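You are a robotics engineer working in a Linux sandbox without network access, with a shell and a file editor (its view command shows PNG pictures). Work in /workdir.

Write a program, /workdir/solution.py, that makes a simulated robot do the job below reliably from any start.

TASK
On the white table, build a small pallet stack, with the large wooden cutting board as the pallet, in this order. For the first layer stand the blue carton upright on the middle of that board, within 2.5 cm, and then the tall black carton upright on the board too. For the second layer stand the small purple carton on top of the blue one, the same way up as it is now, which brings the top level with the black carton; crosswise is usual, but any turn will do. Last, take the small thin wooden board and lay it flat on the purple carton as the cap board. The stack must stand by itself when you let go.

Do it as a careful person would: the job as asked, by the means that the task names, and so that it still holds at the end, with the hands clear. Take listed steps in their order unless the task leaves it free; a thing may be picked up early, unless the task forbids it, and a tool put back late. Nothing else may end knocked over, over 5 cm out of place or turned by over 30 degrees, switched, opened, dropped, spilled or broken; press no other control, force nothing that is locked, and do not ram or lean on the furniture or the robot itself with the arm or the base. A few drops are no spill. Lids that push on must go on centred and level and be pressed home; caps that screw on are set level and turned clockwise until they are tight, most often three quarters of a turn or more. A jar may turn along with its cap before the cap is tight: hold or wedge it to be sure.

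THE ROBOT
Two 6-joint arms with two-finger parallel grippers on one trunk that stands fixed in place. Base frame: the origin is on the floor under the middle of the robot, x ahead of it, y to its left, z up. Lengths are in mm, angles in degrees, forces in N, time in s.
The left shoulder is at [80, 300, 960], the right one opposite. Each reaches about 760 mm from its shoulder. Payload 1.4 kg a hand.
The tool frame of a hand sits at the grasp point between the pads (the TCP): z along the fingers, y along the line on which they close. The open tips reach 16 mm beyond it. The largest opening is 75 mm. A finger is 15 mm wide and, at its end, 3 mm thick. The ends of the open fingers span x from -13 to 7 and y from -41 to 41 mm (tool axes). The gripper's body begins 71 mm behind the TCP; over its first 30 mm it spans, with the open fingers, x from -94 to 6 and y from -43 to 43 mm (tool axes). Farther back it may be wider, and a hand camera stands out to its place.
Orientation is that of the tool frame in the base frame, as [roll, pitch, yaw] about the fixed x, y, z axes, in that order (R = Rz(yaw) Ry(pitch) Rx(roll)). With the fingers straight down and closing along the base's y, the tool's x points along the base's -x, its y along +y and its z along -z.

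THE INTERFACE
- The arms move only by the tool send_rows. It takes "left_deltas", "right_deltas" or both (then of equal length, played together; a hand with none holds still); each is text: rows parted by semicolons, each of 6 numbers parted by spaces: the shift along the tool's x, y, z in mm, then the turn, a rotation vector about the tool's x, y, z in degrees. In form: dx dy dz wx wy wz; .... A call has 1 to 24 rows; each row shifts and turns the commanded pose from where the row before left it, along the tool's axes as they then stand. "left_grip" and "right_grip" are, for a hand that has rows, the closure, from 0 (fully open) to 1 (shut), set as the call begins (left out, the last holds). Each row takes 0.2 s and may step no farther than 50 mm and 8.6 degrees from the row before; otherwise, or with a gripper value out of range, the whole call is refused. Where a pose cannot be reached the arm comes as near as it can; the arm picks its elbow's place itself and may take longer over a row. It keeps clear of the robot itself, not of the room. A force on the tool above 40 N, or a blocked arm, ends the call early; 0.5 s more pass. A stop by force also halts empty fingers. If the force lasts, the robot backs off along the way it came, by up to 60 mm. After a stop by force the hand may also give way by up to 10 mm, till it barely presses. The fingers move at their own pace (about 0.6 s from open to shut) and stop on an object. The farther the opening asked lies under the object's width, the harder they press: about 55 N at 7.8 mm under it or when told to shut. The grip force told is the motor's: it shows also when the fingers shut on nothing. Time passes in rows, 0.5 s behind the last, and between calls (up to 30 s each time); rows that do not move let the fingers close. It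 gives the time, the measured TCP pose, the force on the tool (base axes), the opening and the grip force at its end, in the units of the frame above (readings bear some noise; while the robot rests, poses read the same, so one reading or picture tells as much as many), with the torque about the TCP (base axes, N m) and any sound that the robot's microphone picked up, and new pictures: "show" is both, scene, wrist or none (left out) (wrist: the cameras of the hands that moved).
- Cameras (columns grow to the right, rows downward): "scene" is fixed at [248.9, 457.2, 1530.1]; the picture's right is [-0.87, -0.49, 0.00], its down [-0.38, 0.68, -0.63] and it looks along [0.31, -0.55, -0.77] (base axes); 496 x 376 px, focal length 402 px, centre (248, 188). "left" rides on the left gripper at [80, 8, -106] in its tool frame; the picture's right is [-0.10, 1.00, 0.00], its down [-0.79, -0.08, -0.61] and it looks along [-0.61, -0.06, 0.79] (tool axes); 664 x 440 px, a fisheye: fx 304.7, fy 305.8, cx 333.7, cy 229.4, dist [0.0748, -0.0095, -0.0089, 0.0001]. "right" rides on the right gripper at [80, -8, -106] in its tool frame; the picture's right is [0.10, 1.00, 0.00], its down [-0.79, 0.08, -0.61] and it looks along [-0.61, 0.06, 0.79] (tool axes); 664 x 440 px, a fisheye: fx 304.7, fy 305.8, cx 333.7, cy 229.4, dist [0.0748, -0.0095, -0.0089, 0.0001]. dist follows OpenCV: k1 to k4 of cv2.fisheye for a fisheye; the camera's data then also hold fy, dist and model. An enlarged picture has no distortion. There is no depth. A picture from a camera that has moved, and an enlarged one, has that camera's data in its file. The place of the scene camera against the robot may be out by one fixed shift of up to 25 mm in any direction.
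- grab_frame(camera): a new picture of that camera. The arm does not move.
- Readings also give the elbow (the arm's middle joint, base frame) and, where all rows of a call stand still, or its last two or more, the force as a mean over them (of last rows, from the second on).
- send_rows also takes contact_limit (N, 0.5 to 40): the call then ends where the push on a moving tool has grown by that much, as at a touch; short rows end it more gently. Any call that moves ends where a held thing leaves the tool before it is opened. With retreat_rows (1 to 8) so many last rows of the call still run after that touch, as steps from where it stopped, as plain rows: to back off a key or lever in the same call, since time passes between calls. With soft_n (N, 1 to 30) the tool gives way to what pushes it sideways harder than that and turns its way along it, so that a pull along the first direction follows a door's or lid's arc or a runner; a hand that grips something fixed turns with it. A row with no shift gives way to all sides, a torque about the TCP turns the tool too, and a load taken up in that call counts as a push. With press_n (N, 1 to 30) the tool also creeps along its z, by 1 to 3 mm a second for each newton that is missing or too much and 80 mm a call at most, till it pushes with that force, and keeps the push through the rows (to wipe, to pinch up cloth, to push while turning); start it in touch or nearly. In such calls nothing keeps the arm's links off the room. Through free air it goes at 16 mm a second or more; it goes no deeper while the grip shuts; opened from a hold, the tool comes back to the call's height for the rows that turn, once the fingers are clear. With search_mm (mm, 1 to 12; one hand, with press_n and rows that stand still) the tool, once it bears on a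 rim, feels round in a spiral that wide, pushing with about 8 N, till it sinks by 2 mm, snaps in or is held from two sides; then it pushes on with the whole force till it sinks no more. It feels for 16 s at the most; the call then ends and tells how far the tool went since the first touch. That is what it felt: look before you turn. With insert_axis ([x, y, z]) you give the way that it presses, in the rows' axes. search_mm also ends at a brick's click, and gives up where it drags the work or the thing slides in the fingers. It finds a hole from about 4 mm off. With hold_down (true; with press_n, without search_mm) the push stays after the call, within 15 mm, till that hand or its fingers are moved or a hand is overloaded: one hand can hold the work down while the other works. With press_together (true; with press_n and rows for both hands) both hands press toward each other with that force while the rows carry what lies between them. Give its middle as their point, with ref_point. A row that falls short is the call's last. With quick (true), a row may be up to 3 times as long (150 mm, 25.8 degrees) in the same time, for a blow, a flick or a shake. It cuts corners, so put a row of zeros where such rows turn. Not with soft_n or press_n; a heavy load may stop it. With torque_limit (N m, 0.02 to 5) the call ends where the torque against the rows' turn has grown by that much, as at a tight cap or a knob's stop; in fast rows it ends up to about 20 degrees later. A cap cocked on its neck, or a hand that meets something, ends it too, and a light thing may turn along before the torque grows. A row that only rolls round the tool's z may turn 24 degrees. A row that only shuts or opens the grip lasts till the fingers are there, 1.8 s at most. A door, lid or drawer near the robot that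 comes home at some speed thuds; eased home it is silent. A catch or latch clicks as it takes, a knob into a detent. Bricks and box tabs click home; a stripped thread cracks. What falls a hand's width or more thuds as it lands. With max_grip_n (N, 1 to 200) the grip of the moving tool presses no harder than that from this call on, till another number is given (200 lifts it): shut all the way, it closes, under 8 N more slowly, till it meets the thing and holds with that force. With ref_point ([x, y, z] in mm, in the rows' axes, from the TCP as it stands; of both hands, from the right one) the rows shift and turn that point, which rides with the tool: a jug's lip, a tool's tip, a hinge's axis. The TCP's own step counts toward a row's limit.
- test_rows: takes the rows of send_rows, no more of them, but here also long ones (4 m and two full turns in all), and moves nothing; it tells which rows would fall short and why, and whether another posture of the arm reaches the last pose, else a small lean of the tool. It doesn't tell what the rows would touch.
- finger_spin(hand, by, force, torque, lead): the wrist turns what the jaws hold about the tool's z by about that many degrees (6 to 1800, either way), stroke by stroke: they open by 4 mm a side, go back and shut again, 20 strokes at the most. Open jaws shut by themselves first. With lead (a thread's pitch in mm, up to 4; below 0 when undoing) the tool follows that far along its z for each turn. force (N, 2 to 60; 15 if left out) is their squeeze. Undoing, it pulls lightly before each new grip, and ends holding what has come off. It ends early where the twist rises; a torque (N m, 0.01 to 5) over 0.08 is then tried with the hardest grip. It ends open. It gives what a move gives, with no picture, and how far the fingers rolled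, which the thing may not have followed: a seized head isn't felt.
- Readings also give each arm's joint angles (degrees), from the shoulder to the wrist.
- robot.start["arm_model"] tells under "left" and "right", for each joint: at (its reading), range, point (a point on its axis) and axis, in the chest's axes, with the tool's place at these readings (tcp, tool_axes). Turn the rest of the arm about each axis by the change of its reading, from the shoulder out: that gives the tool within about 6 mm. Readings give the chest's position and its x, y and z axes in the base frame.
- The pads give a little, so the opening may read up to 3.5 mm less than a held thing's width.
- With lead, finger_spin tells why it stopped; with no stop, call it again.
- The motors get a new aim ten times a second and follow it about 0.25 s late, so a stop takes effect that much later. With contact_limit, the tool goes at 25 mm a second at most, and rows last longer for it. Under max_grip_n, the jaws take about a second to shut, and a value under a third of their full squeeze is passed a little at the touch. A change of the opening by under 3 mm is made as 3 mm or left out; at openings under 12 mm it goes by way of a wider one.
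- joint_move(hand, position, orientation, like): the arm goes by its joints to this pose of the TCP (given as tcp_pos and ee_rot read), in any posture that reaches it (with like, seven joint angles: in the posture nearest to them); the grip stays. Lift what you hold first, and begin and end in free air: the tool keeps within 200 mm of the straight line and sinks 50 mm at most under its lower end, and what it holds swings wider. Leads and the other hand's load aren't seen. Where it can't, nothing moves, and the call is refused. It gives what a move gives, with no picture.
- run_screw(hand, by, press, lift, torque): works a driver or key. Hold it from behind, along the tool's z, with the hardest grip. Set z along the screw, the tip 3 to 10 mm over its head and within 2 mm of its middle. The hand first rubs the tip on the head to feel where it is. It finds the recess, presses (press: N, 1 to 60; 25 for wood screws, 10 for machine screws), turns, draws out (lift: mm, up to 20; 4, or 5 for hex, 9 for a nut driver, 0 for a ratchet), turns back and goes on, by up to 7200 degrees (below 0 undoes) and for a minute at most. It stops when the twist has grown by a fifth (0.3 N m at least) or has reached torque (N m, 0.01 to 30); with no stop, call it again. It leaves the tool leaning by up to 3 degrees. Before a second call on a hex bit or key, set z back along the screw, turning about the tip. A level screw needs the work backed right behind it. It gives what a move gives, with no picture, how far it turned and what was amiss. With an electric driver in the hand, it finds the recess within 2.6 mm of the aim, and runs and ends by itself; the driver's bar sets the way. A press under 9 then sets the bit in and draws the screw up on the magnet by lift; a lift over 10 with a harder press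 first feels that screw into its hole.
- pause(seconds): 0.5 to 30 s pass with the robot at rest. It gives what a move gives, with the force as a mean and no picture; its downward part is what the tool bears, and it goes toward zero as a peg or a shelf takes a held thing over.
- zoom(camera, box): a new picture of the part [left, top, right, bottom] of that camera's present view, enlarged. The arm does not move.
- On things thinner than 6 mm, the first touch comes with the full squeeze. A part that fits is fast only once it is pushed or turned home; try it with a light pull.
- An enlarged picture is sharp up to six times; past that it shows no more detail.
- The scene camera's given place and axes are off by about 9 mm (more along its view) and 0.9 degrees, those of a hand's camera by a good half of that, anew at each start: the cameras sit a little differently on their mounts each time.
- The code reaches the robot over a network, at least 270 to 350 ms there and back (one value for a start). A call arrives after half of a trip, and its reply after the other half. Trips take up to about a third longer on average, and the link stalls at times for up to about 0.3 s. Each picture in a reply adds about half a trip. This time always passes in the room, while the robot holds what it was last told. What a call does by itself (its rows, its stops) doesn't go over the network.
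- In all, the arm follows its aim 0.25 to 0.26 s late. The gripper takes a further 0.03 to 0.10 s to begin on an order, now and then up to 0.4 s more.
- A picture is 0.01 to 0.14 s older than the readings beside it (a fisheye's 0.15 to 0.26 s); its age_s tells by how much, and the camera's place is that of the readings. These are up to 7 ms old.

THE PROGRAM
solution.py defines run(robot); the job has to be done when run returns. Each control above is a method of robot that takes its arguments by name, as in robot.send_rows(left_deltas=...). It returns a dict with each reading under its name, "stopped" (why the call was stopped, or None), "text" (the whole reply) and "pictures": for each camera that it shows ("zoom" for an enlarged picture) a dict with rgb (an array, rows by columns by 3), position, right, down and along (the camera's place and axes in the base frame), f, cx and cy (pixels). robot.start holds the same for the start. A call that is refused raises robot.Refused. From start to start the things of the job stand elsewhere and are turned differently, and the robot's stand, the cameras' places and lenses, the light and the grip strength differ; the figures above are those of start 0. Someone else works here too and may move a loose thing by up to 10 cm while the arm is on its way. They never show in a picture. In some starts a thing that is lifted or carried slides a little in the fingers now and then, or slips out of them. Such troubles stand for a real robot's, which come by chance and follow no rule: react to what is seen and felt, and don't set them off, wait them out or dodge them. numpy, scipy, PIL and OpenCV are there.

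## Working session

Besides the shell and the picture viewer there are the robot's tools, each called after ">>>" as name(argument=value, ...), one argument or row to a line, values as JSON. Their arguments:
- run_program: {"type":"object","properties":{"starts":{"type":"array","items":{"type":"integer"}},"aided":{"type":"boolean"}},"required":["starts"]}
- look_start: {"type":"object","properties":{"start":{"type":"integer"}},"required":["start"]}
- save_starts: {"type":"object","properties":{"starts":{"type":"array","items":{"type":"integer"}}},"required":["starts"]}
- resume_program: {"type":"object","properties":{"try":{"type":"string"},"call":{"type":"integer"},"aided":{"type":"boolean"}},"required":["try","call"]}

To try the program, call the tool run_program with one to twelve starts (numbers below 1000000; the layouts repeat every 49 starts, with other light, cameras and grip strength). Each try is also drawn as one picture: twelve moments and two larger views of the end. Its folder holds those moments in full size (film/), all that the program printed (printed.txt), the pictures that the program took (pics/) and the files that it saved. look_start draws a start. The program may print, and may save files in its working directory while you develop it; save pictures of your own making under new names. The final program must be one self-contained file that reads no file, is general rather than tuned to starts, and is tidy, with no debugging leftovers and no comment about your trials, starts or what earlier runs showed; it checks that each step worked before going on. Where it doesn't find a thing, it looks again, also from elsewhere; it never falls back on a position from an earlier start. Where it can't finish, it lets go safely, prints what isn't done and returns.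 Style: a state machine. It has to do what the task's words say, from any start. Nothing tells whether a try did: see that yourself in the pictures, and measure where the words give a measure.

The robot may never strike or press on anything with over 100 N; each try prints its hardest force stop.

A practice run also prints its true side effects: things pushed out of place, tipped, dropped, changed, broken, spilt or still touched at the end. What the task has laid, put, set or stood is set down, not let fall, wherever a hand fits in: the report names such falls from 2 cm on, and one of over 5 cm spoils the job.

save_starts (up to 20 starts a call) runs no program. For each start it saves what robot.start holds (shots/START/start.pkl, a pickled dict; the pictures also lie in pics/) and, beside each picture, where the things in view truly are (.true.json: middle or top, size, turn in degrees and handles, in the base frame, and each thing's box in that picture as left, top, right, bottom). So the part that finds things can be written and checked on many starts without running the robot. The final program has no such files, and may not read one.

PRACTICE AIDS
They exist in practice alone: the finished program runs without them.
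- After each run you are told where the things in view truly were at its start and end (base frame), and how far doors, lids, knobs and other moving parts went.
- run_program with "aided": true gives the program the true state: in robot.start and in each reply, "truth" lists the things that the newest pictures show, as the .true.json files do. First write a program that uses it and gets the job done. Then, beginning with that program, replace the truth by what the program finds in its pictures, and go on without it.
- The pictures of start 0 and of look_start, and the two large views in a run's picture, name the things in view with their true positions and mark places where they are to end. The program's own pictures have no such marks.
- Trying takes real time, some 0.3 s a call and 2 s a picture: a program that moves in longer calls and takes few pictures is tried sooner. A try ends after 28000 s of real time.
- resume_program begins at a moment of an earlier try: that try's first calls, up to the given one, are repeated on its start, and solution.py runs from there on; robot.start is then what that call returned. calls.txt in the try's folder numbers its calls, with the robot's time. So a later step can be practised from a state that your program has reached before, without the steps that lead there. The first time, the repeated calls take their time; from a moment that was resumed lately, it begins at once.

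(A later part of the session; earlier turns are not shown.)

```bash
cd /workdir; cat dev/p6_scene.py
```

```text
from p5_plan import *  #DEV


# ---------------------------------------------------------------- where the things are

AT_REST = [1.5, 1.5, 0.2, 0.03, 0.03, 1.0]          # spreads of a frame's twist: shift, then turn
UNTOUCHED = [0.2, 0.2, 0.2, 0.03, 0.03, 1.0]
ROUGH = [15, 15, 0.2, 0.03, 0.03, 6]
IN_HAND = [3, 1.2, 3, 1.5, 4, 1.5]
WORK_ZONE = grid((300, 930), (-480, 360), (760, 900))
# The turns under which the black carton looks much the same.
STANDING_LIKE, LYING_LIKE = turn(2, (0, 90, -20, 20)), turn(0, (0, 0, 180, 180)) @ turn(2, (0, 90, 0, 90))
TABLE_GUESS = pose(p=(*WORK_ZONE.mean(0)[:2], TABLE_TOP - SHAPES["table"].half[2]))


def enough(expected, found):
    return found > 0.42 * expected


def squared(name, T):
    """The nearest pose, in the tool frame, in which a thing lies flat and in the middle between the pads."""
    across = T[:3, 2 if name == "cap" else 1]
    T = nudged(T, np.r_[0, 0, 0, np.degrees(np.cross(across, [0, np.sign(across[1]), 0]))])
    return shifted(T, [0, -T[1, 3], 0])


def search_starts(views, name, floors, near, reach, fallen):
    """Poses from which to search for a thing: on these floors, within reach of a place, and where its colour shows."""
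    rests = [np.eye(3)] + ([turn(0, 90), turn(1, 90)] if fallen and name in CARTONS else [])
    poses = []
    for floor, T in floors:
        counts = np.ceil(SHAPES[floor].half[:2] / 50 - 0.01) + 2 * (floor == "table")
        cells = carry(T, grid(*[100 * (np.arange(n) - (n - 1) / 2) for n in counts], [SHAPES[floor].half[2]]))
        for cell in cells[np.linalg.norm(cells[:, :2] - near[:2], axis=1) < reach + 70]:
            for R in rests:
                middle = cell + np.abs(R[2]) @ SHAPES[name].half * UP
                if shows(views, name, middle, 50):
                    poses += [pose(turn(2, yaw) @ R, middle) for yaw in range(0, 1 if name == "tin" else 180, 15)]
    return poses


class Shot:
    """A hand camera's picture, and how the robot stood for it."""

    def __init__(self, arm, picture, arms):
        self.arm, self.q = arm, arm.q
        self.postures = [(a, a.q, a.opening) for a in arms.values()]
        self.hand = arm.expected_frame()
        self.view = View(picture, Frame(arm.mount, self.hand))


def hide_robot(view, postures, own=None):
    """Mark in a view where the arms and hands are."""
    solids, centres, radii = [], [], []
    for arm, q, opening in postures:
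        T, points = arm.place(q)
        solids += [(solid, view.camera.parent.T if arm is own else T) for solid in hand_solids(opening)]
        (links, link_radii), (hand, hand_radii) = arm_balls(points), hand_balls(opening)
        if arm is not own:
            centres += [links, carry(T, hand[-8:])]
            radii += [link_radii, hand_radii[-8:]]
    return view.mask_robot(solids, (np.concatenate(centres), np.concatenate(radii)))


class Scene:
    """The things on the table and in the hand, as the cameras show them."""

    def __init__(self, body):
        self.body, self.arms = body, body.arms
        self.held, self.holder, self.first_grasp = None, None, None
        self.fixed = None
        self.forget()

    def forget(self):
        self.things, self.lost = {}, set()

    def places(self):
        return {name: self.holder.hand() @ frame.T if name == self.held else frame.T for name, frame in self.things.items()}

    def take(self, name, arm, grasp):
        self.held, self.holder, self.first_grasp = name, arm, grasp
        self.things[name] = Frame(squared(name, inverse(grasp)))

    def grasp(self):
        return inverse(self.things[self.held].T)

    def release(self):
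        if self.held:
            name, T = self.held, self.places()[self.held]
            self.held, self.holder = None, None
            self.put(name, T)

    def put(self, name, T):
        """Take a thing to rest near T, flat on its nearest face."""
        T = levelled(T, T[:3, 3])
        if name != "table":
            places = self.places()
            bearer = bearer_of(name, T, places)
            T[2, 3] = top_of(bearer, places[bearer]) + np.abs(T[2, :3]) @ SHAPES[name].half
        self.things[name] = Frame(T).expect(ROUGH)

    def shoot(self, *arms):
        reply = self.body.send(**{arm.side + "_deltas": STILL for arm in arms}, show="wrist")
        return [Shot(arm, reply["pictures"][arm.side], self.arms) for arm in arms]

    def overview(self):
        """The fixed camera's view of the table, enlarged."""
        picture = self.body.robot.start["pictures"]["scene"]
        whole = View(picture, Frame(camera_pose(picture)))
        uv = whole.project(WORK_ZONE)
        box = np.r_[np.maximum(uv.min(0), 0), np.minimum(uv.max(0), whole.size)]
        picture = self.body.robot.zoom(camera="scene", box=[int(v) for v in box])["pictures"]["zoom"]
        view = View(picture, Frame(camera_pose(picture)).expect([12, 12, 12, 0.9, 0.9, 0.9]))
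        self.fixed = self.fixed or (view.camera, view.tint())
        view.camera, tint = self.fixed
        return hide_robot(view.balance(tint), [(arm, arm.q, arm.opening) for arm in self.arms.values()])

    def find(self, views, name, near=np.zeros(2), reach=np.inf, moved=False, bearers=None):
        """Search for a thing within reach of a place. True if it was found in a new pose. One that has fallen over
        is taken to lie with its top away from that place."""
        floors = [(n, self.things[n].T) for n in bearers or BEARERS[name] if n in self.things and n != self.held]
        T = search(views, name, self.things, search_starts(views, name, floors, near, reach, moved))
        if T is not None and lean_of(T) > 45 and T[:2, 2] @ (T[:2, 3] - near) < 0:
            T = T @ pose(turn(0, 180))
        return T is not None and self.adopt(views, name, [T], 2.3 if moved else 1)

    def find_table(self, views):
        T = search(views, "table", self.things, list(shifted(TABLE_GUESS, grid(*[(-100, 0, 100)] * 2, [0]))))
        return T is not None and self.adopt(views, "table", [T])

    def find_cap(self, views):
        """The cap board hides the tin that bears it, so it is sought first, at the tin's height."""
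        floor = shifted(self.things["table"].T, 2 * SHAPES["tin"].half[2] * UP)
        T = search(views, "cap", self.things, search_starts(views, "cap", [("table", floor)], np.zeros(2), np.inf, False))
        if T is not None:
            self.put("tin", T)
            self.adopt(views, "cap", [T])

    def adopt(self, views, name, poses, doubt=1):
        """Fit a thing from each of these poses, and keep the best if its edges agree clearly better than the known pose's."""
        known = self.things.get(name)
        best = (3 * doubt + (max(self.rating(views, name), 0) * (1 + 0.15 * doubt) if known else 0), known)
        if name == "black":
            poses = [T @ pose(R) for T in poses for R in (LYING_LIKE if lean_of(T) > 45 else STANDING_LIKE)]
        for T in poses:
            self.put(name, T)
            fit(views, self.things, [self.things[name]], (9, 6, 4, 3), [name])
            if not self.doubtful(views, name, 0.33):
                best = max(best, (self.rating(views, name), self.things[name]), key=lambda option: option[0])
        self.things[name] = best[1]
        if best[1] is None:
            del self.things[name]
        return best[1] is not known

    def rating(self, views, name):
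        expected, found = agreement(views, name, self.things)
        return found - 0.2 * expected

    def survey(self, overview, shots):
        """Find all things and the errors of the arms, from the fixed camera's view and from shots of the open hands."""
        for arm in self.arms.values():
            own = [shot for shot in shots if shot.arm is arm]
            arm.tint = np.median([shot.view.tint() for shot in own], 0)
            arm.mount = calibrate_mount([shot.view.balance(arm.tint) for shot in own], arm.side, arm.mount)
            for shot in own:
                shot.view.camera = Frame(arm.mount, shot.hand)
                hide_robot(shot.view, shot.postures, arm)
        self.things = {"table": Frame(TABLE_GUESS)}
        for name in ("pallet", "blue", "black", "purple"):
            self.find([overview], name, bearers=["table"])
        self.find_cap([overview])
        on_table = {name: frame for name, frame in self.things.items() if name != "table"}
        if len(on_table) < 3:
            return False
        for shot in shots:
            realign(shot.view, on_table, shot.hand, 9)
            fit([shot.view], on_table, [shot.hand])
        self.find_table([overview] + [shot.view for shot in shots if self.aligned(shot.view)])
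        views = [overview] + [shot.view for shot in shots]
        cameras = [overview.camera] + [shot.hand for shot in shots]
        fit(views, self.things, cameras + list(self.things.values()), (8, 5, 4))
        if "cap" not in self.things or not enough(*agreement(views, "cap", self.things)):
            self.find_cap(views[1::2])
        for name in BEARERS:
            if name not in self.things or not enough(*agreement(views, name, self.things)):
                self.find(views[1::2], name)
        if "black" in self.things:
            self.adopt(views, "black", [self.things["black"].T])
        for shot in shots:
            if not self.aligned(shot.view):
                shot.hand.T = shot.hand.prior
                realign(shot.view, self.things, shot.hand, 9)
        information = self.fit_all(views, cameras + list(self.things.values()))
        good = [shot for shot in shots if self.aligned(shot.view)]
        self.lost = {name for name in BEARERS if name not in self.things}
        DEBUG("survey", self, shots, views)  #DEV
        fewest = min(sum(shot.arm is arm for shot in good) for arm in self.arms.values())
        if self.lost or fewest < 2 or self.doubtful(views, "table", 0.3):
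            return False
        for shot in good:
            shot.arm.learn(shot.q, shot.hand, information[shot.hand])
        return True

    def fit_all(self, views, frames):
        """Fit these frames together. The black carton is nearly square, and cameras that were fitted to one turn of it
        favour that turn, so where it stands upright both turns get a fit of their own."""
        black = self.things.get("black")
        if black is None or lean_of(black.T) > 45:
            return fit(views, self.things, frames)
        start, results = [frame.T for frame in frames], []
        for angle, handicap in ((0, 0), (90, 10)):
            for frame, T in zip(frames, start):
                frame.T = T
            black.expect(ROUGH, black.T @ pose(turn(2, angle)))
            information = fit(views, self.things, frames)
            rating = sum(self.rating(views, name) for name in self.things) - handicap
            results.append((rating, information, [frame.T for frame in frames]))
        _, information, poses = max(results, key=lambda result: result[0])
        for frame, T in zip(frames, poses):
            frame.T = T
        return information

    def aligned(self, view):
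        return enough(*np.sum([agreement([view], name, self.things) for name in self.things if name != "table"], 0))

    def possible(self, T):
        """Whether the held thing can lie so in the tool frame: between the fingers, no higher than it was taken, and
        not in what is below it."""
        name, places, grasp = self.held, self.places(), inverse(T)
        bearer = bearer_of(name, places[name], places)
        height = carry(self.things[name].parent.T @ T, SHAPES[name].corners)[..., 2].min(-1) - top_of(bearer, places[bearer])
        return (purchase(name, grasp) > -6) & (grasp[..., 2, 3] > self.first_grasp[2, 3] - 7) & (height > -12)

    def find_in_hand(self, views):
        """Search the slides and swings that a thing can make between the fingers, and keep what fits best."""
        frame, hand = self.things[self.held], self.things[self.held].parent.T
        known = squared(self.held, frame.T)
        slides = grid(np.arange(-63, 64, 3.5), [0], np.arange(-63, 64, 3.5))
        found = []
        for angle in (0, -4, 4, -8, 8, -13, 13, -19, 19, -26, 26, -34, 34, -43, 43):
            T = pose(turn(1, angle)) @ known
            shifts = slides[self.possible(shifted(T, slides))]
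            if len(shifts):
                scores = scan(views, self.held, self.things, hand @ T, shifts @ hand[:3, :3].T, 3)
                found.append((scores.max(), shifted(T, shifts[scores.argmax()])))
        ratings, poses = [], []
        for T in [known] + [T for _, T in sorted(found, key=lambda f: -f[0])[:3]]:
            fit(views, self.things, [frame.expect(IN_HAND, T)], (8, 5, 3), [self.held])
            ratings.append(self.rating(views, self.held) + (-999 * ~self.possible(frame.T) if poses else 2))
            poses.append(frame.T)
        T = poses[np.argmax(ratings)]
        frame.expect(IN_HAND, squared(self.held, self.slid(views, T, known) if self.held == "black" else T))

    def slid(self, views, start, known):
        """The tall carton's ends are often hidden from its own camera. Slide it along itself to where they fit best."""
        frame, as_before = self.things[self.held], (inverse(start) @ known)[2, 3]
        shares = np.array([0.25 if view.camera.parent is frame.parent else 0.4 for view in views])
        best = (-np.inf, start)
        for slide in np.r_[-as_before, -64:65:2]:
            frame.T = T = start @ pose(p=(0, 0, as_before + slide))
            if slide == 0 or self.possible(T):
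                expected, found = np.transpose([agreement([view], self.held, self.things, frame.world()[:3, 2]) for view in views])
                gaps = np.sum(self.filling(views, self.held, grid((-0.8, 0.8), (-0.3, 0.3), (-0.9, 0.5, 0.6, 0.7, 0.8, 0.9))) < 0.2)
                rating = found.sum() - shares @ expected - 0.5 * gaps - 2 * (slide != 0) - abs(slide) / 30
                best = max(best, (rating, T), key=lambda option: option[0])
        return best[1]

    def doubtful(self, views, name, share):
        expected, found = agreement(views, name, self.things)
        return expected > 15 and found < share * expected

    def plain(self, views, name):
        expected, found = agreement(views, name, self.things)
        return expected > 15 and enough(expected, found)

    def filling(self, views, name, shares):
        """How well a thing's colour shows at points within it, given as shares of its half sizes, wherever they are in sight."""
        X = carry(self.things[name].world(), shares * SHAPES[name].half)
        fits = []
        for view in views:
            uv = view.project(X)
            uv = uv[view.clear(name, X, uv, self.things)]
            fits.append(np.maximum(pick(view.colours[COLOUR[name]], uv), pick(view.colours["dark"], uv)))
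        return np.concatenate(fits)

    def absent(self, views, name):
        """Whether other colours show where a thing should be."""
        fits = self.filling(views, name, grid(*[(-0.6, 0, 0.6)] * 3))
        return len(fits) > 8 and fits.mean() < 0.5

    def look(self, thorough=False, wanted=None):
        """Bring all poses up to date from the three cameras. What doesn't show in its place is sought nearby, or all over.
        The thing that is wanted next counts as lost unless it shows clearly, and the black one is tried crosswise too."""
        shots = self.shoot(*self.arms.values())
        views = [hide_robot(shot.view.balance(shot.arm.tint), shot.postures, shot.arm) for shot in shots] + [self.overview()]
        for name, frame in self.things.items():
            frame.expect(UNTOUCHED if name == "tin" else AT_REST)
        if self.held:
            self.things[self.held].parent = next(shot.hand for shot in shots if shot.arm is self.holder)
            self.find_in_hand(views)
        loose = [name for name in self.things if name != "table"]

        def free():
            return [shot.hand for shot in shots] + [self.things[name] for name in loose]

        def adjust():
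            for frame in free():
                frame.T = frame.prior
            return fit(views, self.things, free())

        information = adjust()
        for name in (name for name in loose if name != self.held):
            T = self.things[name].T
            astray = name in self.lost or self.doubtful(views, name, 0.3 if name == "tin" else 0.55)
            if (astray and self.find(views, name, T[:2, 3], np.inf if thorough else 130, moved=True)
                    or name == "black" and lean_of(T) > 45 and self.adopt(views, name, [T], 0.4)):
                self.things[name].expect(AT_REST)
                information = adjust()
        if wanted == "black":
            black, known = self.things[wanted], self.things[wanted].prior
            self.fit_all(views, free())
            black.expect(AT_REST, black.T if apart(black.T, known)[1] > 45 else known)
            information = adjust()
        vague = {name for name in loose if self.doubtful(views, name, 0.33)}
        self.lost = {name for name in loose if name not in ("tin", self.held) and
                     (name in vague and (name == wanted or self.absent(views, name))
                      or name in self.lost and not self.plain(views, name))}
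        for shot in shots:
            shot.arm.learn(shot.q, shot.hand, information[shot.hand])
        DEBUG("look", self, shots, views)  #DEV


DEBUG = lambda *a: None  #DEV
```

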